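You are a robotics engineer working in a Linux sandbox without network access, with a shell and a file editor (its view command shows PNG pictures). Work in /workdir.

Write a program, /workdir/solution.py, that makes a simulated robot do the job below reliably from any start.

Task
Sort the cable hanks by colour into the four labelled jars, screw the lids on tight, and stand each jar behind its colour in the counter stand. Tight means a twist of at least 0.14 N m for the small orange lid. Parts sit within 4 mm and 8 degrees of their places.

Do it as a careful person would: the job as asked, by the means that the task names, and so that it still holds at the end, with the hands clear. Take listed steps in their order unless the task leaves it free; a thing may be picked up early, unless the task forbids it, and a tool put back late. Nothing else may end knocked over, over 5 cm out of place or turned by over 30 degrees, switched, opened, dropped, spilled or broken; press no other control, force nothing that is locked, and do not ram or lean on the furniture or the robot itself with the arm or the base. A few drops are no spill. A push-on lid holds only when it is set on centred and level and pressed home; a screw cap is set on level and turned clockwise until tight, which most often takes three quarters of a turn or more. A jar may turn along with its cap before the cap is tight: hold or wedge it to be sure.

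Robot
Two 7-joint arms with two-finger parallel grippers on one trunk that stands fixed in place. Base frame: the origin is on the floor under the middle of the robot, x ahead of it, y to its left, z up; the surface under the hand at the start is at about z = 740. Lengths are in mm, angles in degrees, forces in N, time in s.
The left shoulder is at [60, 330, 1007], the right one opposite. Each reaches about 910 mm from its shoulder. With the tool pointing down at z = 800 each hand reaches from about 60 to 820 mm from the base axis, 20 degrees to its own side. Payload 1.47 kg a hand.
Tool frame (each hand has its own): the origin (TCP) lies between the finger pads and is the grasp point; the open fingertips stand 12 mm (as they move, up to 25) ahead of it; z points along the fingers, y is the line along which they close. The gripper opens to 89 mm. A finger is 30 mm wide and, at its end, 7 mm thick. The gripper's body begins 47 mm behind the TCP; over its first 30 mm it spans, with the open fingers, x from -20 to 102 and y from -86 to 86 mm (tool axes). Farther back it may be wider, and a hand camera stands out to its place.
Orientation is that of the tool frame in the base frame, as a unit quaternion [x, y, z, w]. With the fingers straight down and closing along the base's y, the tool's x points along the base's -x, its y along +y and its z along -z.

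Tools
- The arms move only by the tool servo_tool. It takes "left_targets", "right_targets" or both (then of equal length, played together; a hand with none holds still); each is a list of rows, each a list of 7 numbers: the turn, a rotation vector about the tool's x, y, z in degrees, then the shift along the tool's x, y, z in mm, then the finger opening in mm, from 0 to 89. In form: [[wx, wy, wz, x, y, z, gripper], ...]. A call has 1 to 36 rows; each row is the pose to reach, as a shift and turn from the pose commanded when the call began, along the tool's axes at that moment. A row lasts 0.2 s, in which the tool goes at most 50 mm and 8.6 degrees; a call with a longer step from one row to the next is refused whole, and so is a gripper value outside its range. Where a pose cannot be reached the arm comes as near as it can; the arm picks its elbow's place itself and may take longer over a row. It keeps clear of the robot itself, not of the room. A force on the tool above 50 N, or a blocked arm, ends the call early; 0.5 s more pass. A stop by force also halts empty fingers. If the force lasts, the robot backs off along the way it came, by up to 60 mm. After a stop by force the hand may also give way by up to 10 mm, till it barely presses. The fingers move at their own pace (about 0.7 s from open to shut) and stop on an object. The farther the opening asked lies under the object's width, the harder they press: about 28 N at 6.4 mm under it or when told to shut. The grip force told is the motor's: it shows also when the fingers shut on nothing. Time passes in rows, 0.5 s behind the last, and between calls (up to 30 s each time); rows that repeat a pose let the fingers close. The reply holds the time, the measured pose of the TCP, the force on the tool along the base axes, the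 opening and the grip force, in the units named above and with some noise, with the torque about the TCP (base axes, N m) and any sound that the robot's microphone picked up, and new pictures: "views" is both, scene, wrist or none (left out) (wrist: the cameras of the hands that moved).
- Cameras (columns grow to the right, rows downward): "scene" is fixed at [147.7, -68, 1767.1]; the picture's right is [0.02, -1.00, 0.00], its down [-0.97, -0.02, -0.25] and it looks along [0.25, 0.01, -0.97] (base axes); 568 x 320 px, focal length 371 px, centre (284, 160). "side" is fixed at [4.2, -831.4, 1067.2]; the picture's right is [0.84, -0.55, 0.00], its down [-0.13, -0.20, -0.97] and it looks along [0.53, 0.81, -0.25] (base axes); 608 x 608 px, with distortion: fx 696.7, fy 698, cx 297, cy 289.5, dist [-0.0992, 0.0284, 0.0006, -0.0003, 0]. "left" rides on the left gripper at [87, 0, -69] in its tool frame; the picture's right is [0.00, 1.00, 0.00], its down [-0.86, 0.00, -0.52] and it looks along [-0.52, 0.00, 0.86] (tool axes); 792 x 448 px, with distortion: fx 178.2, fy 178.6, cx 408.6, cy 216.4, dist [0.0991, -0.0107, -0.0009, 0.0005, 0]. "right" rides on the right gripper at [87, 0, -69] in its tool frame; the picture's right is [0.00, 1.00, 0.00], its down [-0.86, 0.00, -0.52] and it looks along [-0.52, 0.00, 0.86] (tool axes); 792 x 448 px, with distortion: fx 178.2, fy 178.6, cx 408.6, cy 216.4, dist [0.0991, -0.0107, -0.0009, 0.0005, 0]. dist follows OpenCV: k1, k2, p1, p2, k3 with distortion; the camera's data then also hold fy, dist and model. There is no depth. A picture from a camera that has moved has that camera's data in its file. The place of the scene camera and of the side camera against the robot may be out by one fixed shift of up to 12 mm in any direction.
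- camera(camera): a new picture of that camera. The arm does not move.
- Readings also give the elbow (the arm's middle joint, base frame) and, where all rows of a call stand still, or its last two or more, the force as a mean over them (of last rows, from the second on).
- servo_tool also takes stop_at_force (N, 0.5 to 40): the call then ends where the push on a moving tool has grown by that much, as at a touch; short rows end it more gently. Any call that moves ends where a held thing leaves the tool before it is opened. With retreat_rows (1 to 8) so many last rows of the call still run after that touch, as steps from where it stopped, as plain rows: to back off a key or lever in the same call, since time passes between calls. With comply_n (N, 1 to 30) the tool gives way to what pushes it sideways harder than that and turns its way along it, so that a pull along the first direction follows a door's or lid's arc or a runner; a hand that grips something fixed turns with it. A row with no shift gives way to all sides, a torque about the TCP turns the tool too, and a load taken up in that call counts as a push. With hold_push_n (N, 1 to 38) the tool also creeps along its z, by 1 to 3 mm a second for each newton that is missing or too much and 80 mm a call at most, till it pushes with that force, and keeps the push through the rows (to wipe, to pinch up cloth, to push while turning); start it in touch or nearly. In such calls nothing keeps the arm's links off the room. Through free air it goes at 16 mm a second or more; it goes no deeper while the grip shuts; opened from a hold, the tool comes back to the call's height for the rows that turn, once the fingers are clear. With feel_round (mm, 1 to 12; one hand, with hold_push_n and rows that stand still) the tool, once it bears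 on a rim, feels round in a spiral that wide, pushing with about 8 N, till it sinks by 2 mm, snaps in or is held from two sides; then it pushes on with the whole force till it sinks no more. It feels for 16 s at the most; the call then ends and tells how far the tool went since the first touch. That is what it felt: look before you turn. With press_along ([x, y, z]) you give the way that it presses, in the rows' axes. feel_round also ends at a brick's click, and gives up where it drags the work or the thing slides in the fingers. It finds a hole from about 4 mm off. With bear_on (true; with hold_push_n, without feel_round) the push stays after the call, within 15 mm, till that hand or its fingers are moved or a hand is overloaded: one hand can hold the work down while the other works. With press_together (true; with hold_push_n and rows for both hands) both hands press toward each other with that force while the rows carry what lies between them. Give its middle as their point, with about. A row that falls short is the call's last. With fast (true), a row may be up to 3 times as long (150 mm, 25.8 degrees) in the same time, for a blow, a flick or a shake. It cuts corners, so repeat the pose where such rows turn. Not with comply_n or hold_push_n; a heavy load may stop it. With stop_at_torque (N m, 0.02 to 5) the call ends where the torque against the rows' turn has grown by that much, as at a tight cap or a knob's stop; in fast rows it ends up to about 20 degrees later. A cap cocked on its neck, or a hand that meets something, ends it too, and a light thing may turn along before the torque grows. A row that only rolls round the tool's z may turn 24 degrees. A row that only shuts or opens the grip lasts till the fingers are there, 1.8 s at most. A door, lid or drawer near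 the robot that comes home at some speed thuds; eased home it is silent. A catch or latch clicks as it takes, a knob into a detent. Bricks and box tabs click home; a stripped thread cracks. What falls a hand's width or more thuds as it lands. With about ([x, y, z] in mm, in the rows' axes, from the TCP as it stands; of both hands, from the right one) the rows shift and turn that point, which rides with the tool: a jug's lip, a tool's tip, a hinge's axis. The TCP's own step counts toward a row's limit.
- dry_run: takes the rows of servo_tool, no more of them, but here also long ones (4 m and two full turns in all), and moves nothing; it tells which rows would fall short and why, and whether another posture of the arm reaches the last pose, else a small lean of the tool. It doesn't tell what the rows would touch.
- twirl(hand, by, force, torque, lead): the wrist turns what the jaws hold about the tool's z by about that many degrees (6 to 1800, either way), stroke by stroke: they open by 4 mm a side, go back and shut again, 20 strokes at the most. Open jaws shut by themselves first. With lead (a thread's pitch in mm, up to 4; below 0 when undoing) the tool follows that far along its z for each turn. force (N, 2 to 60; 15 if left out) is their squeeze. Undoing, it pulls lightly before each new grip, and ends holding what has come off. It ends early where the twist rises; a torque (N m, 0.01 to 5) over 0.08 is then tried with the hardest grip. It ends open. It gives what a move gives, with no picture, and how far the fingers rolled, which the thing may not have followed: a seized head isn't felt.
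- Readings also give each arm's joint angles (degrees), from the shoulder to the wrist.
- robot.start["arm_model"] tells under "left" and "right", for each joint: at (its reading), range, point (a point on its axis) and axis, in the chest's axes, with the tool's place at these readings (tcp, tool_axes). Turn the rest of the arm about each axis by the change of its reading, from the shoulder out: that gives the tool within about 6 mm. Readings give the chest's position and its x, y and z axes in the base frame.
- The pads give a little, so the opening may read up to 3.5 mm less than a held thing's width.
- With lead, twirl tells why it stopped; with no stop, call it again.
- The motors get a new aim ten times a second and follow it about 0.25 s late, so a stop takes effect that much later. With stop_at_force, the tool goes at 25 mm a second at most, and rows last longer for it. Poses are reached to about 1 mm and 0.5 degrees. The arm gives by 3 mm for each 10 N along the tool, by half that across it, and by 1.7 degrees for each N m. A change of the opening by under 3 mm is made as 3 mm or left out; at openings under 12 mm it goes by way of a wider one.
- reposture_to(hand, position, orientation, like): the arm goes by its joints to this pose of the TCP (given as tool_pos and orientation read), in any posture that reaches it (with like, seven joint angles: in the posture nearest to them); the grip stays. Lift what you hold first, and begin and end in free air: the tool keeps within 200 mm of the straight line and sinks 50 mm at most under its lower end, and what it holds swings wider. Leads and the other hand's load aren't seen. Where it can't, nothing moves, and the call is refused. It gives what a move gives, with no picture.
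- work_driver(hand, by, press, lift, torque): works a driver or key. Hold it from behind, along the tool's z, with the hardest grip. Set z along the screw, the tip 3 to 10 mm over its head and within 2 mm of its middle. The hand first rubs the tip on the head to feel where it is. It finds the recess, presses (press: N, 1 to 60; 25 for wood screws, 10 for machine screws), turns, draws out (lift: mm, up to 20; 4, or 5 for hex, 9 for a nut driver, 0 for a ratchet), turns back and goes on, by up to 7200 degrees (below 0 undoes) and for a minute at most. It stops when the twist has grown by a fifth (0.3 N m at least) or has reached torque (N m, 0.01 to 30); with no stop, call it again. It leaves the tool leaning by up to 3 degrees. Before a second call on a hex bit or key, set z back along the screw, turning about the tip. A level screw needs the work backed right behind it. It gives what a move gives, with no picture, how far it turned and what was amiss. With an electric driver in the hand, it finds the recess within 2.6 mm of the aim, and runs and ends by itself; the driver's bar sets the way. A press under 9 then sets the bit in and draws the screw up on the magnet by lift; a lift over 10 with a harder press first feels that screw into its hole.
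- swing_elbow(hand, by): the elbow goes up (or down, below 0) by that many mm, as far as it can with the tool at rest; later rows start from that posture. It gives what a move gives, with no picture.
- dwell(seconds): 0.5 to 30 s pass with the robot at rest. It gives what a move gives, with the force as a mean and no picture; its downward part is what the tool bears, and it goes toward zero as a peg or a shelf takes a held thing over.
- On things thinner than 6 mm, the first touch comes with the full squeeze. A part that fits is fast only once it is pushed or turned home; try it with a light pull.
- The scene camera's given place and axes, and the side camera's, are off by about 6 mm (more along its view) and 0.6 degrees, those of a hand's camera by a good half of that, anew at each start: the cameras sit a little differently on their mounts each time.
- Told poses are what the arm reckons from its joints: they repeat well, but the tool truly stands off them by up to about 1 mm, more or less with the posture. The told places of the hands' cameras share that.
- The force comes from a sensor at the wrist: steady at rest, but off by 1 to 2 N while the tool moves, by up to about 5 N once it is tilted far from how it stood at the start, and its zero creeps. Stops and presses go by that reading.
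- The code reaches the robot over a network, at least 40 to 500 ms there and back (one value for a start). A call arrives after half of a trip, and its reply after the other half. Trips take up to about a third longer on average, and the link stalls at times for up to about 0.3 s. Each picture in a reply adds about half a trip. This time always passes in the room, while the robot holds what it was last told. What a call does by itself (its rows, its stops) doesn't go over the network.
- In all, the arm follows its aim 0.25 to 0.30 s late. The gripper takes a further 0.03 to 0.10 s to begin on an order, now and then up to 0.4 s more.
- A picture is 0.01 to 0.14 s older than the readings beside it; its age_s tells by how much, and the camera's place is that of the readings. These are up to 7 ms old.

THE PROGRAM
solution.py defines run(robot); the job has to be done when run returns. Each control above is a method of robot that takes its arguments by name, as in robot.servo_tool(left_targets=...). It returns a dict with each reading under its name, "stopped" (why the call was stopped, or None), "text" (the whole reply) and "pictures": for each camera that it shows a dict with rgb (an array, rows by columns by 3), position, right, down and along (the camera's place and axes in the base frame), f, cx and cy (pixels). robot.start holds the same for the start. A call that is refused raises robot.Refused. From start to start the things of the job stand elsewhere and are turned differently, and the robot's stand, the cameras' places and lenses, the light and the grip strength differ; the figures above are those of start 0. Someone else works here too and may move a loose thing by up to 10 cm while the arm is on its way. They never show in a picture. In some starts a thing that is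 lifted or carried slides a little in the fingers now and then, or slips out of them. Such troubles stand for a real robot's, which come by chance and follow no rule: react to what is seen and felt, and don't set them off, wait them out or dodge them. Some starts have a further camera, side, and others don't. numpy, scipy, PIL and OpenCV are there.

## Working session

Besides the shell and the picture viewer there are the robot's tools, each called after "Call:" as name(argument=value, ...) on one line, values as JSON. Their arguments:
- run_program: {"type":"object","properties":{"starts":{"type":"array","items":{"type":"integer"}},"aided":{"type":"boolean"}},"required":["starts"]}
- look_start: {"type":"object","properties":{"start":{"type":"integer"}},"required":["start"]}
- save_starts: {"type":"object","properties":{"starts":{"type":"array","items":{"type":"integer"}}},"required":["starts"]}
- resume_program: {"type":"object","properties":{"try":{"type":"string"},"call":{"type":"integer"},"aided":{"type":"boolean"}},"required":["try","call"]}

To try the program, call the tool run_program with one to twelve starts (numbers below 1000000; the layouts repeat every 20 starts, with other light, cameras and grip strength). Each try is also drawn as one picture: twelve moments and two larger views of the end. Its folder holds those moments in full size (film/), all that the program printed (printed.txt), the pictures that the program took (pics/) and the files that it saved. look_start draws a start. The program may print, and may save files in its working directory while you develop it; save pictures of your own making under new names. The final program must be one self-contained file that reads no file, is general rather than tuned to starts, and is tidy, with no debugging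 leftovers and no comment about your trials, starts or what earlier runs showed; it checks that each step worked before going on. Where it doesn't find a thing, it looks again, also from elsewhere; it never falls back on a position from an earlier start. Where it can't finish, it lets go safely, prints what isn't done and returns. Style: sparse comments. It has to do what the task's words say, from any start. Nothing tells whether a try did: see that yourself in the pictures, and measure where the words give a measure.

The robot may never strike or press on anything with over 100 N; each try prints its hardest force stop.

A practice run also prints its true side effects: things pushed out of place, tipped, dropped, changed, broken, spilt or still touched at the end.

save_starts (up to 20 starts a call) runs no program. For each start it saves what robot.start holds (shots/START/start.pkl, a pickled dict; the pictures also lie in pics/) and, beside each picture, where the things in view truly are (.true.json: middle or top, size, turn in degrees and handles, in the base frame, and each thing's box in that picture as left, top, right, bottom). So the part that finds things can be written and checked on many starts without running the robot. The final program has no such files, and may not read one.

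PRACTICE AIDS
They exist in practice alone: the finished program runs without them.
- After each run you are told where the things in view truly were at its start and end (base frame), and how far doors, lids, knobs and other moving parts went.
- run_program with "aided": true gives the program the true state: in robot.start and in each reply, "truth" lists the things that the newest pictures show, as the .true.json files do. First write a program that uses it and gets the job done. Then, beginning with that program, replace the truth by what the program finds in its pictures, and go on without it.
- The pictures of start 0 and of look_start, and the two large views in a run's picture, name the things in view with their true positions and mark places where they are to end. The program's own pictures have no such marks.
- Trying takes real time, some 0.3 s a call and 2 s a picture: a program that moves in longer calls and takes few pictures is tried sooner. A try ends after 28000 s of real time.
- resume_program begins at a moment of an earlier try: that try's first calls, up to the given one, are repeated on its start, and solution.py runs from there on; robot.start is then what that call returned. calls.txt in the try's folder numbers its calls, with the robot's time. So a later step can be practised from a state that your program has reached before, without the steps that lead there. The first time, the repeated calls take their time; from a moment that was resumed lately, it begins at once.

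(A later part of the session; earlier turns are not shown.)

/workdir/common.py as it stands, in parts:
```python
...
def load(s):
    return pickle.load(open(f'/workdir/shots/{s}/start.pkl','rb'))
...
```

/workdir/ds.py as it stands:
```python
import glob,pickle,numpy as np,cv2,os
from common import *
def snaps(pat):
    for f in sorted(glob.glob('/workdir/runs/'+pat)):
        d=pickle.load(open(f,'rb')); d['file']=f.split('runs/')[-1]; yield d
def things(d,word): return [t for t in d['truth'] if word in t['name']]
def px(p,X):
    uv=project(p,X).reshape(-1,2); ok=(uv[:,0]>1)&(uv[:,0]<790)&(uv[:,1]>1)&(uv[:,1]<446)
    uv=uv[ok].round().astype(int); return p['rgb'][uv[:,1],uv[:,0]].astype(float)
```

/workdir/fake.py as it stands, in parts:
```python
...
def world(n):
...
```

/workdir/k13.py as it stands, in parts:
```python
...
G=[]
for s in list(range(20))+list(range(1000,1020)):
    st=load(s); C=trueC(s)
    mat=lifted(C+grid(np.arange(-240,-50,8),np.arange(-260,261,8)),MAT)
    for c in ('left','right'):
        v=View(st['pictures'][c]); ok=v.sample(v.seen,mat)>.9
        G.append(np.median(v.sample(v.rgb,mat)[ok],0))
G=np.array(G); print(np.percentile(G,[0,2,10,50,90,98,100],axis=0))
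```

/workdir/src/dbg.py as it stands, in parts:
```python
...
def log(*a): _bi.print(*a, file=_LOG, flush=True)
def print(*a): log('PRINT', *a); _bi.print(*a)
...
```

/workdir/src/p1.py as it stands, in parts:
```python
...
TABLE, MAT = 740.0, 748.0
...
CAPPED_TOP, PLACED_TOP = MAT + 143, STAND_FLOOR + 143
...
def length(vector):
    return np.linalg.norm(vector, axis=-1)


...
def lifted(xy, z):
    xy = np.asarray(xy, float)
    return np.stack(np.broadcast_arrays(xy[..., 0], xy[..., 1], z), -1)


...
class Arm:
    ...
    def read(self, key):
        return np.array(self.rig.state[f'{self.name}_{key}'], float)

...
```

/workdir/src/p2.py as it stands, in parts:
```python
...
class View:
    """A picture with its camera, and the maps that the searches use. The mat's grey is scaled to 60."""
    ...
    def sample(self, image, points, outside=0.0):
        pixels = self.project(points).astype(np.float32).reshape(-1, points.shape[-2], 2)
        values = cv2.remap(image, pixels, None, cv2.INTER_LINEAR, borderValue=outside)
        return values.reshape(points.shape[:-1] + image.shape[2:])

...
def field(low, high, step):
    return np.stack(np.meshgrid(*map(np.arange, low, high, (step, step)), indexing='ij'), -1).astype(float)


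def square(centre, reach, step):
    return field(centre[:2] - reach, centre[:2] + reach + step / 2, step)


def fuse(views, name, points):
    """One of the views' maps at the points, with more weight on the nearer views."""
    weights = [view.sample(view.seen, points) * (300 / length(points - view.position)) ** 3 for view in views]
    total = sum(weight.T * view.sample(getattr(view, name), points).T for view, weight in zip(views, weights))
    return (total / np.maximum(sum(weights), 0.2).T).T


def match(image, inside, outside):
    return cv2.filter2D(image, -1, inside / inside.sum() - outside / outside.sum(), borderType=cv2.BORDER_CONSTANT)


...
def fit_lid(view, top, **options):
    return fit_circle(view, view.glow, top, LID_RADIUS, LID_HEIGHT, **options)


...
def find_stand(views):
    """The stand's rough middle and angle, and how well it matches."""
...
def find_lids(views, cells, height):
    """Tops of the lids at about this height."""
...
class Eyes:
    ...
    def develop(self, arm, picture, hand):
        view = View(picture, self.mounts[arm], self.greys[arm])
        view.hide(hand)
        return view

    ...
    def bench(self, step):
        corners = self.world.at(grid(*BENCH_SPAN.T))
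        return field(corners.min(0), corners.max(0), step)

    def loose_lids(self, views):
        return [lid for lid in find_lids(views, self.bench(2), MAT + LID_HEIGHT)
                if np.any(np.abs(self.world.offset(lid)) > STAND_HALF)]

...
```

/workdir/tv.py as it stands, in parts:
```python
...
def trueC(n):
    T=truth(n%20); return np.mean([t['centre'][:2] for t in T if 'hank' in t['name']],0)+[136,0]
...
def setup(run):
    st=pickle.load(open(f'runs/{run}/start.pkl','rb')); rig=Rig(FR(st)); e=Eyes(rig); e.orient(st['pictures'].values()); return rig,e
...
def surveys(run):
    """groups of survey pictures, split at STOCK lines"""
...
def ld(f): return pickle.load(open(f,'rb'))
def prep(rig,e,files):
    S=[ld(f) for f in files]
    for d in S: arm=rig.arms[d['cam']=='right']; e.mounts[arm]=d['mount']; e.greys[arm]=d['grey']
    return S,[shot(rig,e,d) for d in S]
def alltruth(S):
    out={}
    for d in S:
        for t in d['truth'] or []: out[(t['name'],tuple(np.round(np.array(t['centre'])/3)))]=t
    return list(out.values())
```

View /workdir/v/a.png

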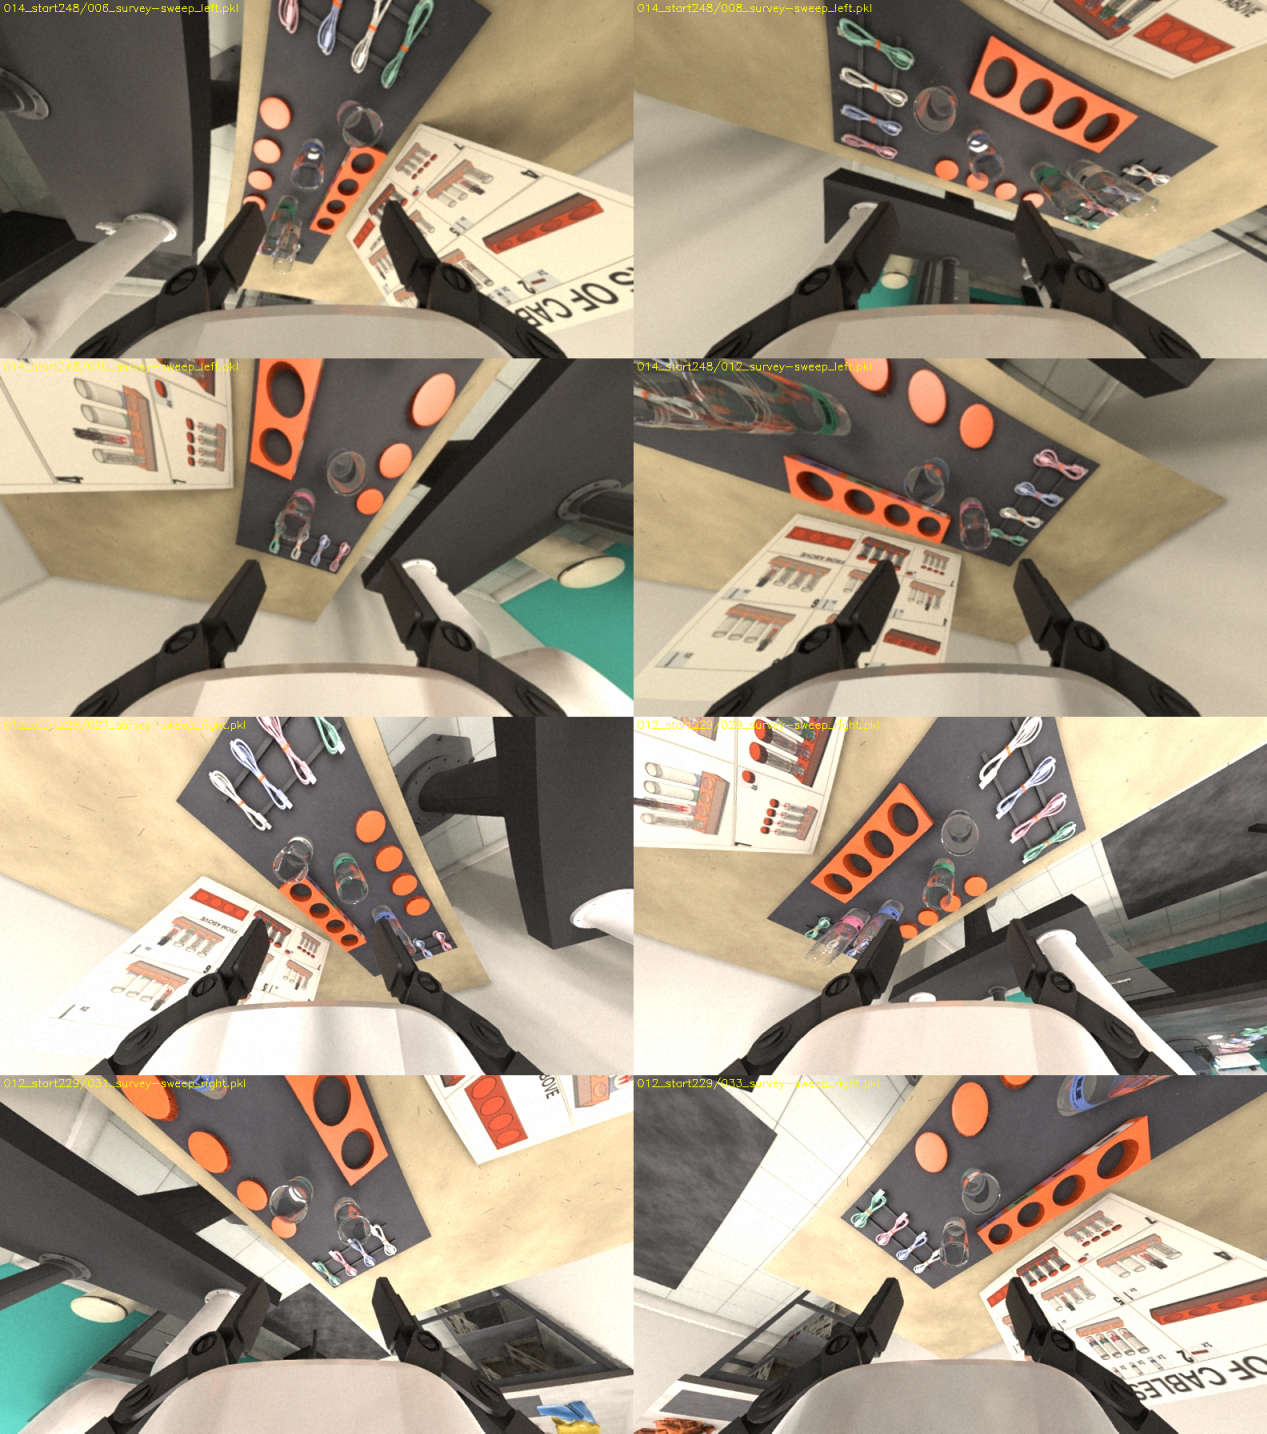

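```bash
cd /workdir; cat > k14.py <<'E'
from tv import *
import glob
# pixel statistics (normalised) of lid tops, table, pink hanks
P={'lid':[], 'table':[], 'mat':[], 'pink':[], 'board':[]}
for run in ['014_start242','014_start245','014_start248','014_start251','012_start220','012_start223','012_start226','012_start229']:
    rig,e=setup(run); G=surveys(run); C=trueC(int(run[-3:]))
    S,shots=prep(rig,e,G[0]); S2=ld(G[-1][0]); S3=[ld(f) for f in G[-1]]
    for d in S3: arm=rig.arms[d['cam']=='right']; e.mounts[arm]=d['mount']; e.greys[arm]=d['grey']
    T=alltruth(S); loc={k:[] for k in P}
    for sh in shots:
        v=e.develop(*sh)
        def add(k,pts):
            ok=(v.sample(v.seen,pts)>.99)&(length(pts-v.position)<420); loc[k].append(v.sample(v.rgb,pts)[ok])
        for t in T:
            if 'lid' in t['name']: add('lid',lifted(square(np.array(t['centre'][:2]),14,3),764))
        add('table',lifted(C+field((-250,430),(40,500),8),740)); add('table',lifted(C+field((-250,-500),(40,-430),8),740))
    for k in ('lid','table'):
        a=np.vstack(loc[k]); g=a[:,0]-1.1*a[:,1]; o=np.argsort(g)
        print(run,k,*[a[o[int(q*len(o))]].round() for q in (.02,.15,.5,.98)])
E
python3 k14.py
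```

```text
014_start242 lid [188. 124. 104.] [238. 147. 120.] [225. 112.  76.] [226.  98.  54.]Traceback (most recent call last):
  File "/workdir/k14.py", line 19, in <module>
    print(run,k,*[a[o[int(q*len(o))]].round() for q in (.02,.15,.5,.98)])
                    ~^^^^^^^^^^^^^^^
IndexError: index 0 is out of bounds for axis 0 with size 0
```

```bash
cd /workdir; sed -i 's/(length(pts-v.position)<420)/(length(pts-v.position)<(420 if k=="lid" else 600))/' k14.py; python3 k14.py
```

```text
014_start242 lid [188. 124. 104.] [238. 147. 120.] [225. 112.  76.] [226.  98.  54.]
014_start242 table [187. 177. 141.] [187. 175. 142.] [167. 155. 128.] [119. 109.  84.]
014_start245 lid [228. 151. 124.] [223. 141. 114.] [209. 106.  69.] [212.  94.  49.]
014_start245 table [168. 161. 131.] [169. 160. 134.] [129. 122.  92.] [114. 104.  83.]
014_start248 lid [174. 157. 137.] [174. 134. 111.] [175.  98.  58.] [194.  88.  49.]
014_start248 table [186. 178. 151.] [181. 171. 144.] [113. 108.  84.] [115. 107.  84.]
014_start251 lid [199. 153. 134.] [202. 146. 123.] [197. 114.  81.] [197.  93.  53.]
014_start251 table [162. 155. 128.] [176. 166. 136.] [123. 117.  89.] [101.  93.  72.]
012_start220 lid [184. 142. 124.] [183. 131. 108.] [219. 130.  99.] [209.  97.  55.]
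012_start220 table [181. 173. 145.] [180. 171. 140.] [117. 110.  86.] [100.  93.  71.]
012_start223 lid [218. 152. 124.] [203. 131. 107.] [215. 115.  79.] [209.  96.  53.]
012_start223 table [170. 162. 134.] [168. 159. 130.] [158. 149. 122.] [130. 119.  95.]
012_start226 lid [216. 145. 124.] [224. 142. 113.] [211. 105.  69.] [214.  90.  47.]
012_start226 table [183. 173. 135.] [180. 169. 132.] [120. 113.  85.] [116. 106.  82.]
012_start229 lid [141. 112.  88.] [141.  91.  60.] [214. 145. 122.] [203.  90.  47.]
012_start229 table [142. 151. 130.] [142. 146. 121.] [134. 127.  98.] [106.  98.  77.]
```

```bash
cd /workdir; cat > k15.py <<'E'
from tv import *
import glob,sys
gain=float(sys.argv[1]); mode=sys.argv[2]
_init=View.__init__
def init(self,picture,mount=np.zeros(6),grey=60.0):
    picture=dict(picture); picture['rgb']=np.clip(picture['rgb']*gain,0,255).astype(np.uint8)
    _init(self,picture,mount,grey*gain)
    red,green,blue=cv2.split(self.rgb)
    if mode=='b':
        self.glow=red-green-np.maximum(0.4*(green-blue),2*(blue-green))-3
        self.orange=np.clip(20*self.glow/(red+30)-0.7,0,1)
    if mode=='c':
        self.orange=np.clip(20*self.glow/(red+30)-0.5,0,1)
View.__init__=init
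for run in ['014_start242','014_start248','014_start251','012_start220','012_start229']:
    rig,e=setup(run); G=surveys(run); e.world.stand=trueC(int(run[-3:])); e.world.angle=0
    for g in (G if run[2]=='4' else G[:1]+G[5:7]):
        S,shots=prep(rig,e,g if g is not G[0] else g)
        for d in [ld(f) for f in G[-1]]: arm=rig.arms[d['cam']=='right']; e.mounts[arm]=d['mount']; e.greys[arm]=d['grey']
        views=[e.develop(*s) for s in shots]; T=[t for t in alltruth(S) if 'lid' in t['name']]
        out=[]
        for height,sel in ((MAT+16,lambda t:t['centre'][2]<800),(CAPPED_TOP+5,lambda t:800<t['centre'][2]<900)):
            cells=e.bench(2); orange=fuse(views,'orange',lifted(cells,height)); distance=length(square(np.zeros(2),44,2))
            disc,halo=distance<25,np.abs(distance-39)<5
            m=match(orange,disc,halo); fill=cv2.filter2D(orange,-1,disc/disc.sum())
            true=[t for t in T if sel(t)]; far=np.ones(m.shape,bool)
            for t in true:
                near=length(cells-t['centre'][:2])<4; far&=length(cells-t['centre'][:2])>40
                n=sum(fit_lid(v,np.array(t['centre'])+(0,0,8),spread=(6,3))[2]>.45 for v in views)
                out.append('%.2f/%.2f/%d'%(m[near].max(),fill[near].max(),n))
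            found=e.loose_lids(views) if height<800 else find_lids(views,cells,height)
            out.append(f'| n {len(found)}/{len(true)} false %.2f |'%(m*far*(fill>.55)).max())
        print(run[-3:],*out,flush=True)
E
(python3 k15.py 1 a > o1.txt; python3 k15.py 1.2 a >> o1.txt) & (python3 k15.py 1 b > o2.txt; python3 k15.py 1.2 b >> o2.txt); wait; cat o1.txt; echo; cat o2.txt
```

```text
242 0.96/1.00/5 0.92/0.99/8 0.93/1.00/7 0.94/1.00/6 | n 4/4 false 0.57 | | n 0/0 false -0.00 |
242 0.95/1.00/6 0.92/0.99/8 0.94/1.00/7 0.94/1.00/6 | n 4/4 false 0.57 | | n 0/0 false 0.00 |
242 0.95/1.00/6 0.92/0.99/8 0.83/0.89/7 | n 3/3 false 0.57 | 0.89/0.99/5 | n 1/1 false 0.00 |
242 | n 0/0 false 0.57 | 0.83/0.99/7 0.86/0.99/4 0.91/1.00/6 0.90/0.99/5 | n 4/4 false 0.00 |
242 | n 0/0 false 0.46 | 0.66/1.00/7 0.58/1.00/7 0.51/1.00/6 0.67/1.00/7 | n 4/4 false 0.15 |
248 0.72/0.78/6 0.71/0.80/8 0.65/0.74/8 0.96/1.00/6 | n 4/4 false 0.57 | | n 0/0 false 0.30 |
248 0.77/0.84/6 0.73/0.82/8 0.75/0.83/8 0.86/0.92/6 | n 4/4 false 0.57 | | n 0/0 false 0.29 |
248 | n 0/0 false 0.57 | 0.89/0.99/6 0.61/0.79/7 0.88/0.98/6 0.82/0.97/7 | n 4/4 false 0.30 |
248 | n 0/0 false 0.54 | 0.90/0.99/6 0.67/0.85/7 0.89/0.99/6 0.64/1.00/6 | n 4/4 false 0.22 |
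248 | n 0/0 false 0.52 | 0.84/0.99/12 0.58/0.81/12 0.80/0.98/11 0.64/1.00/11 | n 4/4 false 0.21 |
248 | n 0/0 false 0.44 | 0.53/1.00/6 0.65/1.00/7 0.65/1.00/7 0.56/1.00/6 | n 4/4 false 0.16 |
251 0.86/0.94/7 0.82/0.90/7 0.87/0.96/8 0.93/1.00/7 | n 4/4 false 0.57 | | n 0/0 false 0.00 |
251 0.86/0.94/7 0.83/0.89/7 0.88/0.97/8 0.92/0.99/7 | n 4/4 false 0.57 | | n 0/0 false 0.00 |
251 | n 0/0 false 0.56 | 0.88/0.99/5 0.82/0.97/5 0.82/0.97/7 0.65/0.84/8 | n 4/4 false 0.00 |
251 | n 0/0 false 0.44 | 0.57/1.00/6 0.68/1.00/7 0.56/1.00/5 0.64/1.00/7 | n 4/4 false 0.15 |
220 0.95/0.99/5 0.79/0.88/7 0.74/0.88/8 0.84/0.93/7 | n 4/4 false 0.57 | | n 0/0 false 0.00 |
220 0.89/0.94/6 0.75/0.82/7 0.71/0.85/7 0.82/0.91/7 | n 4/4 false 0.57 | | n 0/0 false -0.00 |
220 0.85/0.93/6 0.75/0.84/7 0.79/0.91/8 0.83/0.92/6 | n 4/4 false 0.57 | | n 0/0 false 0.00 |
229 0.94/1.00/7 0.93/1.00/7 0.91/0.99/8 0.67/0.75/7 | n 4/4 false 0.56 | | n 0/0 false 0.00 |
229 0.93/1.00/7 0.94/1.00/7 0.91/0.99/8 0.67/0.74/6 | n 4/4 false 0.57 | | n 0/0 false 0.00 |
229 0.92/1.00/12 0.89/1.00/12 0.86/0.99/13 0.59/0.70/13 | n 3/4 false 0.55 | | n 0/0 false 0.00 |
242 0.95/1.00/5 0.92/0.99/8 0.93/1.00/7 0.94/1.00/7 | n 4/4 false 0.57 | | n 0/0 false 0.00 |
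242 0.93/0.98/6 0.85/0.93/8 0.94/0.99/7 0.94/1.00/6 | n 4/4 false 0.57 | | n 0/0 false 0.00 |
242 0.95/1.00/6 0.89/0.97/8 0.83/0.89/7 | n 3/3 false 0.57 | 0.89/0.99/5 | n 1/1 false 0.00 |
242 | n 0/0 false 0.57 | 0.82/0.98/7 0.79/0.93/4 0.91/1.00/6 0.90/0.99/5 | n 4/4 false 0.00 |
242 | n 0/0 false 0.46 | 0.66/1.00/7 0.58/1.00/7 0.51/1.00/6 0.67/1.00/7 | n 4/4 false 0.15 |
248 0.64/0.70/6 0.39/0.48/8 0.56/0.66/8 0.94/0.98/6 | n 1/4 false 0.55 | | n 0/0 false 0.30 |
248 0.67/0.75/6 0.44/0.53/8 0.57/0.67/8 0.79/0.86/6 | n 2/4 false 0.57 | | n 0/0 false 0.30 |
248 | n 0/0 false 0.55 | 0.89/0.99/6 0.26/0.44/7 0.67/0.78/6 0.66/0.79/7 | n 3/4 false 0.30 |
248 | n 0/0 false 0.54 | 0.90/0.99/6 0.36/0.55/7 0.70/0.81/6 0.61/0.98/6 | n 3/4 false 0.22 |
248 | n 0/0 false 0.52 | 0.73/0.88/12 0.23/0.47/12 0.72/0.90/11 0.48/0.84/11 | n 3/4 false 0.20 |
248 | n 0/0 false 0.45 | 0.29/0.76/5 0.61/0.96/7 0.42/0.77/6 0.48/0.92/6 | n 4/4 false 0.18 |
251 0.73/0.82/7 0.58/0.67/7 0.68/0.79/8 0.80/0.88/7 | n 3/4 false 0.57 | | n 0/0 false 0.00 |
251 0.74/0.84/7 0.57/0.65/7 0.68/0.78/8 0.86/0.93/7 | n 3/4 false 0.57 | | n 0/0 false 0.00 |
251 | n 0/0 false 0.56 | 0.88/0.99/5 0.55/0.71/6 0.64/0.79/7 0.50/0.69/8 | n 2/4 false 0.00 |
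251 | n 0/0 false 0.44 | 0.57/1.00/6 0.67/1.00/7 0.56/1.00/5 0.64/1.00/7 | n 4/4 false 0.15 |
220 0.91/0.96/5 0.69/0.78/6 0.66/0.81/8 0.80/0.90/7 | n 4/4 false 0.57 | | n 0/0 false 0.00 |
220 0.78/0.84/6 0.68/0.75/7 0.62/0.77/7 0.81/0.90/7 | n 4/4 false 0.57 | | n 0/0 false 0.00 |
220 0.84/0.92/6 0.46/0.55/7 0.60/0.75/8 0.79/0.89/6 | n 3/4 false 0.57 | | n 0/0 false 0.00 |
229 0.92/0.98/7 0.87/0.94/7 0.67/0.77/8 0.32/0.40/7 | n 3/4 false 0.56 | | n 0/0 false 0.00 |
229 0.91/0.98/7 0.88/0.95/7 0.60/0.69/8 0.24/0.32/5 | n 2/4 false 0.56 | | n 0/0 false 0.00 |
229 0.89/0.97/11 0.76/0.87/12 0.45/0.58/13 0.14/0.23/12 | n 2/4 false 0.54 | | n 0/0 false 0.00 |

242 0.93/1.00/5 0.90/1.00/8 0.89/1.00/7 0.92/1.00/5 | n 4/4 false 0.56 | | n 0/0 false -0.00 |
242 0.93/1.00/6 0.89/1.00/8 0.92/1.00/7 0.91/1.00/6 | n 4/4 false 0.56 | | n 0/0 false 0.00 |
242 0.93/1.00/6 0.89/1.00/8 0.81/0.91/7 | n 3/3 false 0.56 | 0.87/0.99/5 | n 1/1 false 0.00 |
242 | n 0/0 false 0.56 | 0.78/0.99/7 0.85/1.00/4 0.88/1.00/6 0.87/1.00/5 | n 4/4 false 0.00 |
242 | n 0/0 false 0.48 | 0.61/1.00/7 0.52/1.00/7 0.47/1.00/6 0.62/1.00/7 | n 4/4 false 0.17 |
248 0.83/0.94/6 0.77/0.90/8 0.84/0.96/8 0.93/1.00/6 | n 4/4 false 0.56 | | n 0/0 false 0.32 |
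248 0.90/1.00/6 0.87/1.00/8 0.88/1.00/8 0.90/1.00/6 | n 4/4 false 0.56 | | n 0/0 false 0.32 |
248 | n 0/0 false 0.56 | 0.87/0.99/6 0.71/0.94/7 0.87/0.99/6 0.81/0.99/7 | n 4/4 false 0.32 |
248 | n 0/0 false 0.55 | 0.87/0.99/6 0.77/1.00/7 0.87/0.99/6 0.58/1.00/6 | n 4/4 false 0.22 |
248 | n 0/0 false 0.53 | 0.82/0.99/12 0.59/0.86/12 0.78/0.99/11 0.59/1.00/11 | n 4/4 false 0.21 |
248 | n 0/0 false 0.46 | 0.47/1.00/5 0.61/1.00/7 0.59/1.00/7 0.50/1.00/6 | n 4/4 false 0.18 |
251 0.89/1.00/7 0.88/1.00/7 0.87/1.00/8 0.90/1.00/7 | n 4/4 false 0.56 | | n 0/0 false 0.26 |
251 0.89/1.00/7 0.90/1.00/6 0.88/1.00/8 0.90/1.00/7 | n 4/4 false 0.56 | | n 0/0 false 0.00 |
251 | n 0/0 false 0.56 | 0.84/0.99/5 0.80/1.00/5 0.81/0.99/7 0.77/0.99/8 | n 4/4 false 0.24 |
251 | n 0/0 false 0.46 | 0.51/1.00/6 0.63/1.00/7 0.51/1.00/5 0.60/1.00/7 | n 4/4 false 0.22 |
220 0.92/1.00/5 0.88/1.00/7 0.83/1.00/8 0.87/1.00/7 | n 4/4 false 0.57 | | n 0/0 false 0.27 |
220 0.91/1.00/6 0.89/1.00/7 0.82/0.99/7 0.88/1.00/7 | n 4/4 false 0.56 | | n 0/0 false 0.27 |
220 0.88/1.00/6 0.88/1.00/6 0.83/1.00/8 0.87/1.00/6 | n 4/4 false 0.57 | | n 0/0 false 0.00 |
229 0.88/1.00/7 0.88/1.00/7 0.86/1.00/8 0.89/0.99/7 | n 4/4 false 0.56 | | n 0/0 false -0.00 |
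229 0.88/1.00/7 0.89/1.00/7 0.87/1.00/8 0.82/0.93/6 | n 4/4 false 0.56 | | n 0/0 false -0.00 |
229 0.87/1.00/12 0.84/1.00/12 0.83/1.00/13 0.79/0.92/12 | n 4/4 false 0.54 | | n 0/0 false 0.00 |
242 0.93/1.00/5 0.90/1.00/8 0.89/1.00/7 0.92/1.00/5 | n 4/4 false 0.56 | | n 0/0 false 0.00 |
242 0.93/1.00/6 0.89/1.00/8 0.92/1.00/6 0.91/1.00/6 | n 4/4 false 0.56 | | n 0/0 false 0.00 |
242 0.93/1.00/6 0.89/1.00/8 0.81/0.91/7 | n 3/3 false 0.56 | 0.87/0.99/5 | n 1/1 false 0.00 |
242 | n 0/0 false 0.56 | 0.78/0.99/7 0.85/1.00/4 0.88/1.00/6 0.87/1.00/5 | n 4/4 false 0.00 |
242 | n 0/0 false 0.48 | 0.61/1.00/7 0.52/1.00/7 0.47/1.00/6 0.62/1.00/7 | n 4/4 false 0.17 |
248 0.67/0.78/6 0.55/0.68/8 0.54/0.68/8 0.93/1.00/6 | n 2/4 false 0.56 | | n 0/0 false 0.32 |
248 0.67/0.79/6 0.60/0.74/8 0.59/0.72/8 0.81/0.91/6 | n 4/4 false 0.56 | | n 0/0 false 0.32 |
248 | n 0/0 false 0.56 | 0.87/0.99/6 0.45/0.67/7 0.83/0.96/6 0.79/0.96/7 | n 3/4 false 0.32 |
248 | n 0/0 false 0.55 | 0.87/0.99/6 0.59/0.82/7 0.86/0.99/6 0.59/1.00/5 | n 4/4 false 0.22 |
248 | n 0/0 false 0.53 | 0.82/0.99/12 0.46/0.73/12 0.77/0.98/11 0.54/0.94/10 | n 3/4 false 0.20 |
248 | n 0/0 false 0.46 | 0.44/0.98/5 0.61/1.00/7 0.57/0.99/5 0.50/1.00/5 | n 4/4 false 0.19 |
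251 0.88/0.99/7 0.83/0.96/7 0.87/1.00/8 0.90/1.00/7 | n 4/4 false 0.56 | | n 0/0 false 0.26 |
251 0.89/1.00/7 0.89/0.99/7 0.87/0.99/8 0.90/1.00/7 | n 4/4 false 0.56 | | n 0/0 false 0.00 |
251 | n 0/0 false 0.56 | 0.84/0.99/5 0.73/0.93/5 0.79/0.98/7 0.62/0.85/8 | n 4/4 false 0.24 |
251 | n 0/0 false 0.47 | 0.51/1.00/6 0.63/1.00/7 0.51/1.00/5 0.60/1.00/7 | n 4/4 false 0.22 |
220 0.92/1.00/5 0.88/1.00/7 0.83/1.00/8 0.84/0.97/7 | n 4/4 false 0.57 | | n 0/0 false 0.27 |
220 0.91/1.00/6 0.84/0.95/7 0.76/0.94/7 0.79/0.92/7 | n 4/4 false 0.56 | | n 0/0 false 0.27 |
220 0.88/1.00/6 0.88/1.00/7 0.80/0.98/8 0.83/0.97/6 | n 4/4 false 0.57 | | n 0/0 false 0.00 |
229 0.88/1.00/7 0.88/1.00/7 0.80/0.95/8 0.47/0.58/7 | n 3/4 false 0.56 | | n 0/0 false -0.00 |
229 0.88/1.00/6 0.89/1.00/6 0.75/0.90/8 0.36/0.47/5 | n 3/4 false 0.56 | | n 0/0 false -0.00 |
229 0.87/1.00/11 0.79/0.95/12 0.52/0.72/12 0.21/0.34/10 | n 3/4 false 0.54 | | n 0/0 false -0.00 |
```

```bash
cd /workdir; python3 - <<'E'
s=open('k15.py').read()
s=s.replace("    if mode=='c':","    if mode=='d':\n        self.orange=np.clip(20*(red-green-np.maximum(0.4*(green-blue),4*(blue-green)))/(red+30)-1,0,1)\n    if mode=='c':")
open('k15.py','w').write(s)
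t=s[:s.index('for run in')]+'''
R=[]
for s in list(range(20))+list(range(1000,1020)):
    st=load(s); xy,ang,score=find_stand([View(p) for p in st['pictures'].values()]); R.append((length(xy-trueC(s)),abs(ang),score))
print(mode,gain,np.percentile(R,[0,10,50,90,100],axis=0).T*np.array([1,1,100])[:,None])
'''
open('k16.py','w').write(t)
E
(python3 k15.py 1.2 c > o1.txt; python3 k16.py 1 a >> o1.txt;python3 k16.py 1 c >> o1.txt) & (python3 k15.py 1.2 d > o2.txt; python3 k16.py 1 d >> o2.txt); wait; cat o1.txt; echo; cat o2.txt
```

```text
242 0.93/1.00/5 0.89/1.00/8 0.89/1.00/7 0.91/1.00/7 | n 4/4 false 0.56 | | n 0/0 false 0.00 |
242 0.93/1.00/6 0.89/1.00/8 0.92/1.00/7 0.91/1.00/6 | n 4/4 false 0.56 | | n 0/0 false 0.00 |
242 0.92/1.00/6 0.89/1.00/8 0.81/0.92/7 | n 3/3 false 0.56 | 0.87/0.99/5 | n 1/1 false 0.00 |
242 | n 0/0 false 0.55 | 0.79/0.99/7 0.85/1.00/4 0.89/1.00/6 0.88/1.00/5 | n 4/4 false 0.00 |
242 | n 0/0 false 0.48 | 0.61/1.00/7 0.52/1.00/7 0.47/1.00/6 0.61/1.00/7 | n 4/4 false 0.18 |
248 0.67/0.78/6 0.59/0.73/8 0.54/0.69/8 0.93/1.00/6 | n 3/4 false 0.56 | | n 0/0 false 0.32 |
248 0.67/0.79/6 0.61/0.75/8 0.61/0.74/8 0.81/0.91/6 | n 4/4 false 0.56 | | n 0/0 false 0.32 |
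248 | n 0/0 false 0.57 | 0.88/0.99/6 0.53/0.75/7 0.82/0.95/6 0.79/0.96/7 | n 4/4 false 0.32 |
248 | n 0/0 false 0.56 | 0.88/0.99/6 0.61/0.83/7 0.86/0.99/6 0.58/1.00/6 | n 4/4 false 0.22 |
248 | n 0/0 false 0.53 | 0.83/0.99/12 0.52/0.79/12 0.78/0.99/11 0.59/1.00/11 | n 4/4 false 0.21 |
248 | n 0/0 false 0.47 | 0.46/1.00/5 0.61/1.00/7 0.59/1.00/6 0.50/1.00/6 | n 4/4 false 0.18 |
251 0.86/0.98/7 0.80/0.93/7 0.87/1.00/8 0.90/1.00/7 | n 4/4 false 0.56 | | n 0/0 false 0.26 |
251 0.88/1.00/7 0.87/0.97/7 0.86/0.99/8 0.90/1.00/7 | n 4/4 false 0.56 | | n 0/0 false 0.00 |
251 | n 0/0 false 0.56 | 0.85/1.00/5 0.73/0.93/6 0.77/0.97/7 0.61/0.84/8 | n 4/4 false 0.24 |
251 | n 0/0 false 0.47 | 0.51/1.00/6 0.63/1.00/7 0.50/1.00/5 0.59/1.00/7 | n 4/4 false 0.22 |
220 0.91/1.00/5 0.87/1.00/6 0.82/0.99/8 0.83/0.96/7 | n 4/4 false 0.56 | | n 0/0 false 0.27 |
220 0.92/1.00/6 0.81/0.92/7 0.76/0.93/7 0.79/0.92/7 | n 4/4 false 0.56 | | n 0/0 false 0.27 |
220 0.89/1.00/6 0.88/1.00/7 0.80/0.98/8 0.82/0.96/6 | n 4/4 false 0.56 | | n 0/0 false 0.00 |
229 0.88/1.00/7 0.88/1.00/7 0.86/1.00/8 0.55/0.67/7 | n 3/4 false 0.57 | | n 0/0 false 0.00 |
229 0.88/1.00/7 0.89/1.00/7 0.86/1.00/8 0.59/0.70/5 | n 3/4 false 0.56 | | n 0/0 false -0.00 |
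229 0.87/1.00/11 0.84/1.00/12 0.80/0.98/13 0.43/0.57/12 | n 3/4 false 0.55 | | n 0/0 false 0.00 |
a 1.0 [[ 1.4  1.4  4.7  7.1  8.6]
 [ 0.   0.   0.   0.   0. ]
 [58.6 64.4 77.2 88.7 96. ]]
c 1.0 [[  1.4   1.4   4.7   9.1 431.5]
 [  0.    0.    0.    0.    6. ]
 [ 38.5  44.8  62.7  80.6  92.4]]

242 0.93/1.00/5 0.89/1.00/8 0.88/1.00/7 0.91/1.00/7 | n 4/4 false 0.55 | | n 0/0 false 0.00 |
242 0.92/1.00/6 0.88/1.00/8 0.91/1.00/7 0.90/1.00/6 | n 4/4 false 0.55 | | n 0/0 false 0.00 |
242 0.92/1.00/6 0.88/1.00/8 0.80/0.92/7 | n 3/3 false 0.55 | 0.87/0.99/5 | n 1/1 false 0.00 |
242 | n 0/0 false 0.55 | 0.79/1.00/7 0.85/1.00/4 0.88/1.00/6 0.87/1.00/5 | n 4/4 false 0.00 |
242 | n 0/0 false 0.48 | 0.61/1.00/7 0.52/1.00/7 0.46/1.00/6 0.61/1.00/7 | n 4/4 false 0.18 |
248 0.65/0.78/6 0.54/0.69/8 0.53/0.68/8 0.92/1.00/6 | n 2/4 false 0.56 | | n 0/0 false 0.33 |
248 0.66/0.79/6 0.59/0.74/8 0.58/0.73/8 0.80/0.91/6 | n 4/4 false 0.56 | | n 0/0 false 0.33 |
248 | n 0/0 false 0.56 | 0.87/0.99/6 0.45/0.68/7 0.82/0.96/6 0.78/0.96/7 | n 3/4 false 0.33 |
248 | n 0/0 false 0.55 | 0.87/0.99/6 0.59/0.82/7 0.86/0.99/6 0.57/1.00/6 | n 4/4 false 0.22 |
248 | n 0/0 false 0.53 | 0.82/0.99/12 0.46/0.73/12 0.77/0.98/11 0.53/0.95/11 | n 3/4 false 0.21 |
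248 | n 0/0 false 0.47 | 0.44/0.98/5 0.61/1.00/7 0.57/0.99/6 0.49/1.00/6 | n 4/4 false 0.20 |
251 0.86/0.99/7 0.82/0.95/7 0.86/1.00/8 0.89/1.00/7 | n 4/4 false 0.56 | | n 0/0 false 0.26 |
251 0.87/1.00/7 0.87/0.99/7 0.85/0.99/8 0.89/1.00/7 | n 4/4 false 0.55 | | n 0/0 false 0.00 |
251 | n 0/0 false 0.55 | 0.84/0.99/5 0.72/0.93/6 0.78/0.98/7 0.61/0.85/8 | n 4/4 false 0.24 |
251 | n 0/0 false 0.47 | 0.51/1.00/6 0.63/1.00/7 0.50/1.00/5 0.59/1.00/7 | n 4/4 false 0.23 |
220 0.90/1.00/5 0.86/1.00/6 0.81/1.00/8 0.83/0.97/7 | n 4/4 false 0.56 | | n 0/0 false 0.27 |
220 0.90/1.00/6 0.82/0.95/7 0.75/0.94/7 0.78/0.92/7 | n 4/4 false 0.56 | | n 0/0 false 0.28 |
220 0.87/1.00/6 0.87/1.00/7 0.79/0.98/8 0.82/0.97/6 | n 4/4 false 0.56 | | n 0/0 false 0.25 |
229 0.86/1.00/7 0.87/1.00/7 0.80/0.96/8 0.47/0.60/7 | n 3/4 false 0.57 | | n 0/0 false -0.00 |
229 0.87/1.00/7 0.87/1.00/7 0.76/0.92/8 0.39/0.50/5 | n 3/4 false 0.56 | | n 0/0 false -0.00 |
229 0.86/1.00/11 0.78/0.96/12 0.54/0.75/13 0.22/0.37/12 | n 3/4 false 0.54 | | n 0/0 false 0.00 |
d 1.0 [[ 1.4  1.4  4.7  7.1  9.9]
 [ 0.   0.   0.   0.   3. ]
 [39.4 50.4 63.3 80.3 90.3]]
```

```bash
cd /workdir; cat > k17.py <<'E'
import re,glob,numpy as np
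for f in sorted(glob.glob('runs/01[124]*/log.txt')):
    held={}; out=[]; arm=None; n=0; line=''; cnt=0
    for l in open(f):
        m=re.match(r'(\d+) t(\S+) (\S+) ([lr]) \[',l)
        if m:
            n=int(m[1]); arm=m[4]; tag=m[3]
            if float(m[2])>1500: break
            if 'grasp/fingers' in tag: held[arm]={}; cnt+=1
            if 'let_go' in tag or 'withdraw/fingers' in tag: held.pop(arm,None)
            continue
        m=re.match(r'\s+> (.*?) \[(.*?)\] yaw (\S+) tilt (\S+) rel \[(.*?)\]',l)
        if m and arm in held:
            rel=np.array(m[5].split(),float); h=held[arm]
            if not h: h['name']=m[1]; h['rel']=rel
            elif h['name']==m[1] and 4.5<np.linalg.norm(rel-h['rel']) and not ('hank' in m[1] and 'hank' not in tag and 'go' in tag and 'jar' in tag):
                out.append(f"{n} {tag} {m[1]} {h['rel']}->{rel} tilt {m[4]}"); h['rel']=rel
    print(f,cnt); [print('   ',o) for o in out[:12]]
E
python3 k17.py
```

```text
runs/011_start200/log.txt 10
    81 sort_hank/put_hank/go green cable hank [-28.   0.  38.]->[-82. -13.  77.] tilt 16
    95 sort_hank/put_hank/go white cable hank [-28.   1.  38.]->[-79. -11.  80.] tilt 14
    109 sort_hank/put_hank/go blue cable hank [-27.  -1.  38.]->[-75.  -6.  86.] tilt 11
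    123 sort_hank/put_hank/go pink cable hank [-34.  -1.  34.]->[-97.   1.  54.] tilt 19
    186 recover/release/go small orange lid [ 0.  1. 15.]->[-7.  0. 14.] tilt 0
runs/011_start201/log.txt 10
runs/011_start207/log.txt 9
    81 sort_hank/put_hank/go green cable hank [-28.  -0.  39.]->[-77.  -6.  86.] tilt 3
    95 sort_hank/put_hank/go white cable hank [-28.  -1.  40.]->[-83. -20.  74.] tilt 5
    109 sort_hank/put_hank/go blue cable hank [-28.  -0.  39.]->[-76.  -9.  82.] tilt 18
    123 sort_hank/put_hank/go pink cable hank [-34.  -1.  33.]->[-98.  13.  51.] tilt 6
    151 cap_jar/screw/fingers small orange lid [ 2.  1. 15.]->[4. 1. 7.] tilt 2
runs/011_start212/log.txt 17
    49 sort_hank/put_hank/go pink cable hank [-28.  -1.  38.]->[-27.   0.  43.] tilt 2
    81 sort_hank/put_hank/go green cable hank [-28.  -0.  39.]->[-76.  -2.  82.] tilt 20
    95 sort_hank/put_hank/go white cable hank [-28.  -1.  39.]->[-78. -14.  80.] tilt 10
    109 sort_hank/put_hank/go blue cable hank [-28.  -0.  39.]->[-89.  -3.  67.] tilt 12
    241 cap_jar/set_lid/go small orange lid [ 0.  0. 14.]->[1. 0. 9.] tilt 1
runs/012_start220/log.txt 10
    237 sort_hank/put_hank/go green cable hank [-23.  -1.  38.]->[-80.  -9.  81.] tilt 21
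    261 sort_hank/put_hank/go blue cable hank [-22.  -2.  37.]->[-76.  -1.  84.] tilt 21
    273 sort_hank/put_hank/go pink cable hank [-34.   1.  33.]->[-92.  -8.  63.] tilt 20
runs/012_start223/log.txt 12
    210 sort_hank/put_hank/go green cable hank [-22.  -1.  37.]->[-85.  11.  73.] tilt 168
    246 sort_hank/put_hank/go pink cable hank [-22.  -0.  37.]->[-92.  -6.  84.] tilt 22
    247 sort_hank/put_hank/go pink cable hank [-92.  -6.  84.]->[-21.  -0.  39.] tilt 177
    247 sort_hank/put_hank/go pink cable hank [-21.  -0.  39.]->[-162.   -1.  135.] tilt 17
    248 sort_hank/put_hank/go pink cable hank [-162.   -1.  135.]->[-21.  -1.  39.] tilt 177
    249 sort_hank/put_hank/go pink cable hank [-21.  -1.  39.]->[-86.   3.  73.] tilt 20
runs/012_start226/log.txt 9
    137 sort_hank/put_hank/go green cable hank [-23.  -0.  38.]->[-81.   6.  75.] tilt 21
    149 sort_hank/put_hank/go white cable hank [-23.  -0.  38.]->[-82.   4.  83.] tilt 14
    161 sort_hank/put_hank/go blue cable hank [-23.   0.  37.]->[-83.   3.  72.] tilt 20
    173 sort_hank/put_hank/go pink cable hank [-21.  -3.  38.]->[-73.  -4.  89.] tilt 4
runs/012_start229/log.txt 8
    359 sort_hank/put_hank/go green cable hank [-22.  -1.  36.]->[-83. -21.  76.] tilt 5
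    375 sort_hank/put_hank/go white cable hank [-22.  -1.  37.]->[-167.  -12.  128.] tilt 7
    376 sort_hank/put_hank/go white cable hank [-167.  -12.  128.]->[-23.  -1.  36.] tilt 176
    380 sort_hank/put_hank/go white cable hank [-23.  -1.  36.]->[-88.  -6.  86.] tilt 10
    381 sort_hank/put_hank/go white cable hank [-88.  -6.  86.]->[-23.  -2.  35.] tilt 174
    381 sort_hank/put_hank/go white cable hank [-23.  -2.  35.]->[-162.   -2.  139.] tilt 10
    382 sort_hank/put_hank/go white cable hank [-162.   -2.  139.]->[-23.  -2.  34.] tilt 174
    383 sort_hank/put_hank/go white cable hank [-23.  -2.  34.]->[-102.  -24.   97.] tilt 7
    384 sort_hank/put_hank/go white cable hank [-102.  -24.   97.]->[-23.  -1.  35.] tilt 174
    384 sort_hank/put_hank/go white cable hank [-23.  -1.  35.]->[-160.  -19.  140.] tilt 9
    385 sort_hank/put_hank/go white cable hank [-160.  -19.  140.]->[-23.  -1.  34.] tilt 174
    389 sort_hank/put_hank/go white cable hank [-23.  -1.  34.]->[-122.  -12.  132.] tilt 8
runs/014_start242/log.txt 19
    94 sort_hank/put_hank/go white cable hank [-24.   1.  38.]->[-89.   4.  87.] tilt 16
    95 sort_hank/put_hank/go white cable hank [-89.   4.  87.]->[-25.  -1.  37.] tilt 176
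    95 sort_hank/put_hank/go white cable hank [-25.  -1.  37.]->[-163.    6.  134.] tilt 16
    96 sort_hank/put_hank/go white cable hank [-163.    6.  134.]->[-25.  -1.  37.] tilt 176
    97 sort_hank/put_hank/go white cable hank [-25.  -1.  37.]->[-79.   3.  82.] tilt 17
    109 sort_hank/put_hank/go blue cable hank [-24.   0.  38.]->[-75.   3.  85.] tilt 20
    121 sort_hank/put_hank/go pink cable hank [-29.   0.  40.]->[-86.  -5.  71.] tilt 158
    495 insert/settle/go pink cable hank [-5.  1. 77.]->[ 8. -9. 78.] tilt 10
    495 insert/settle/go pink cable hank [ 8. -9. 78.]->[-5.  1. 77.] tilt 162
    526 insert/settle/go blue cable hank [-12.   2.  77.]->[ 4. -4. 76.] tilt 12
runs/014_start245/log.txt 16
    31 sort_hank/put_hank/go white cable hank [-30.   0.  40.]->[-28.   0.  46.] tilt 6
    53 sort_hank/put_hank/go pink cable hank [-30.   0.  40.]->[-29.  -0.  45.] tilt 29
    84 sort_hank/put_hank/go green cable hank [-26.   1.  38.]->[-85.   7.  71.] tilt 21
    96 sort_hank/put_hank/go white cable hank [-24.   0.  38.]->[-81.  12.  75.] tilt 19
    120 sort_hank/put_hank/go pink cable hank [-37.  -1.  34.]->[-98.  -4.  53.] tilt 16
    431 insert/settle/go green cable hank [ 5. 12. 76.]->[-7.  2. 76.] tilt 1
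    436 insert/settle/go green cable hank [-7.  2. 76.]->[ 5. 11. 76.] tilt 178
    436 insert/settle/go green cable hank [ 5. 11. 76.]->[-7.  2. 76.] tilt 1
    442 insert/settle/go green cable hank [-7.  2. 76.]->[ 5. 11. 76.] tilt 177
    442 insert/settle/go green cable hank [ 5. 11. 76.]->[-7.  1. 76.] tilt 1
    491 insert/settle/go white cable hank [11. -7. 77.]->[ 3.  5. 77.] tilt 7
runs/014_start248/log.txt 19
    82 sort_hank/put_hank/go green cable hank [-23.   2.  38.]->[-76.  -5.  82.] tilt 161
    94 sort_hank/put_hank/go white cable hank [-23.   1.  38.]->[-78.   8.  82.] tilt 15
    106 sort_hank/put_hank/go blue cable hank [-24.   1.  38.]->[-83.   7.  74.] tilt 21
    118 sort_hank/put_hank/go pink cable hank [-25.  -2.  38.]->[-77.   4.  85.] tilt 15
    492 withdraw/rest/go pink cable hank [-6.  5. 77.]->[  2. -10.  75.] tilt 13
    493 withdraw/rest/unwind pink cable hank [  2. -10.  75.]->[-6.  4. 77.] tilt 171
    493 withdraw/rest/unwind pink cable hank [-6.  4. 77.]->[  1. -11.  75.] tilt 11
    494 recover/put_back/go pink cable hank [  1. -11.  75.]->[-5.  5. 77.] tilt 171
    494 recover/put_back/go pink cable hank [-5.  5. 77.]->[  3. -10.  74.] tilt 13
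    495 recover/put_back/go pink cable hank [  3. -10.  74.]->[-6.  5. 77.] tilt 171
    495 recover/put_back/go pink cable hank [-6.  5. 77.]->[  4. -10.  75.] tilt 12
    542 insert/settle/go blue cable hank [-3.  5. 77.]->[13. -5. 76.] tilt 177
runs/014_start251/log.txt 17
    82 sort_hank/put_hank/go green cable hank [-24.   1.  38.]->[-75.   0.  84.] tilt 18
    106 sort_hank/put_hank/go blue cable hank [-23.   1.  38.]->[-82.   7.  74.] tilt 20
    118 sort_hank/put_hank/go pink cable hank [-24.   0.  37.]->[-78. -16.  82.] tilt 5
```

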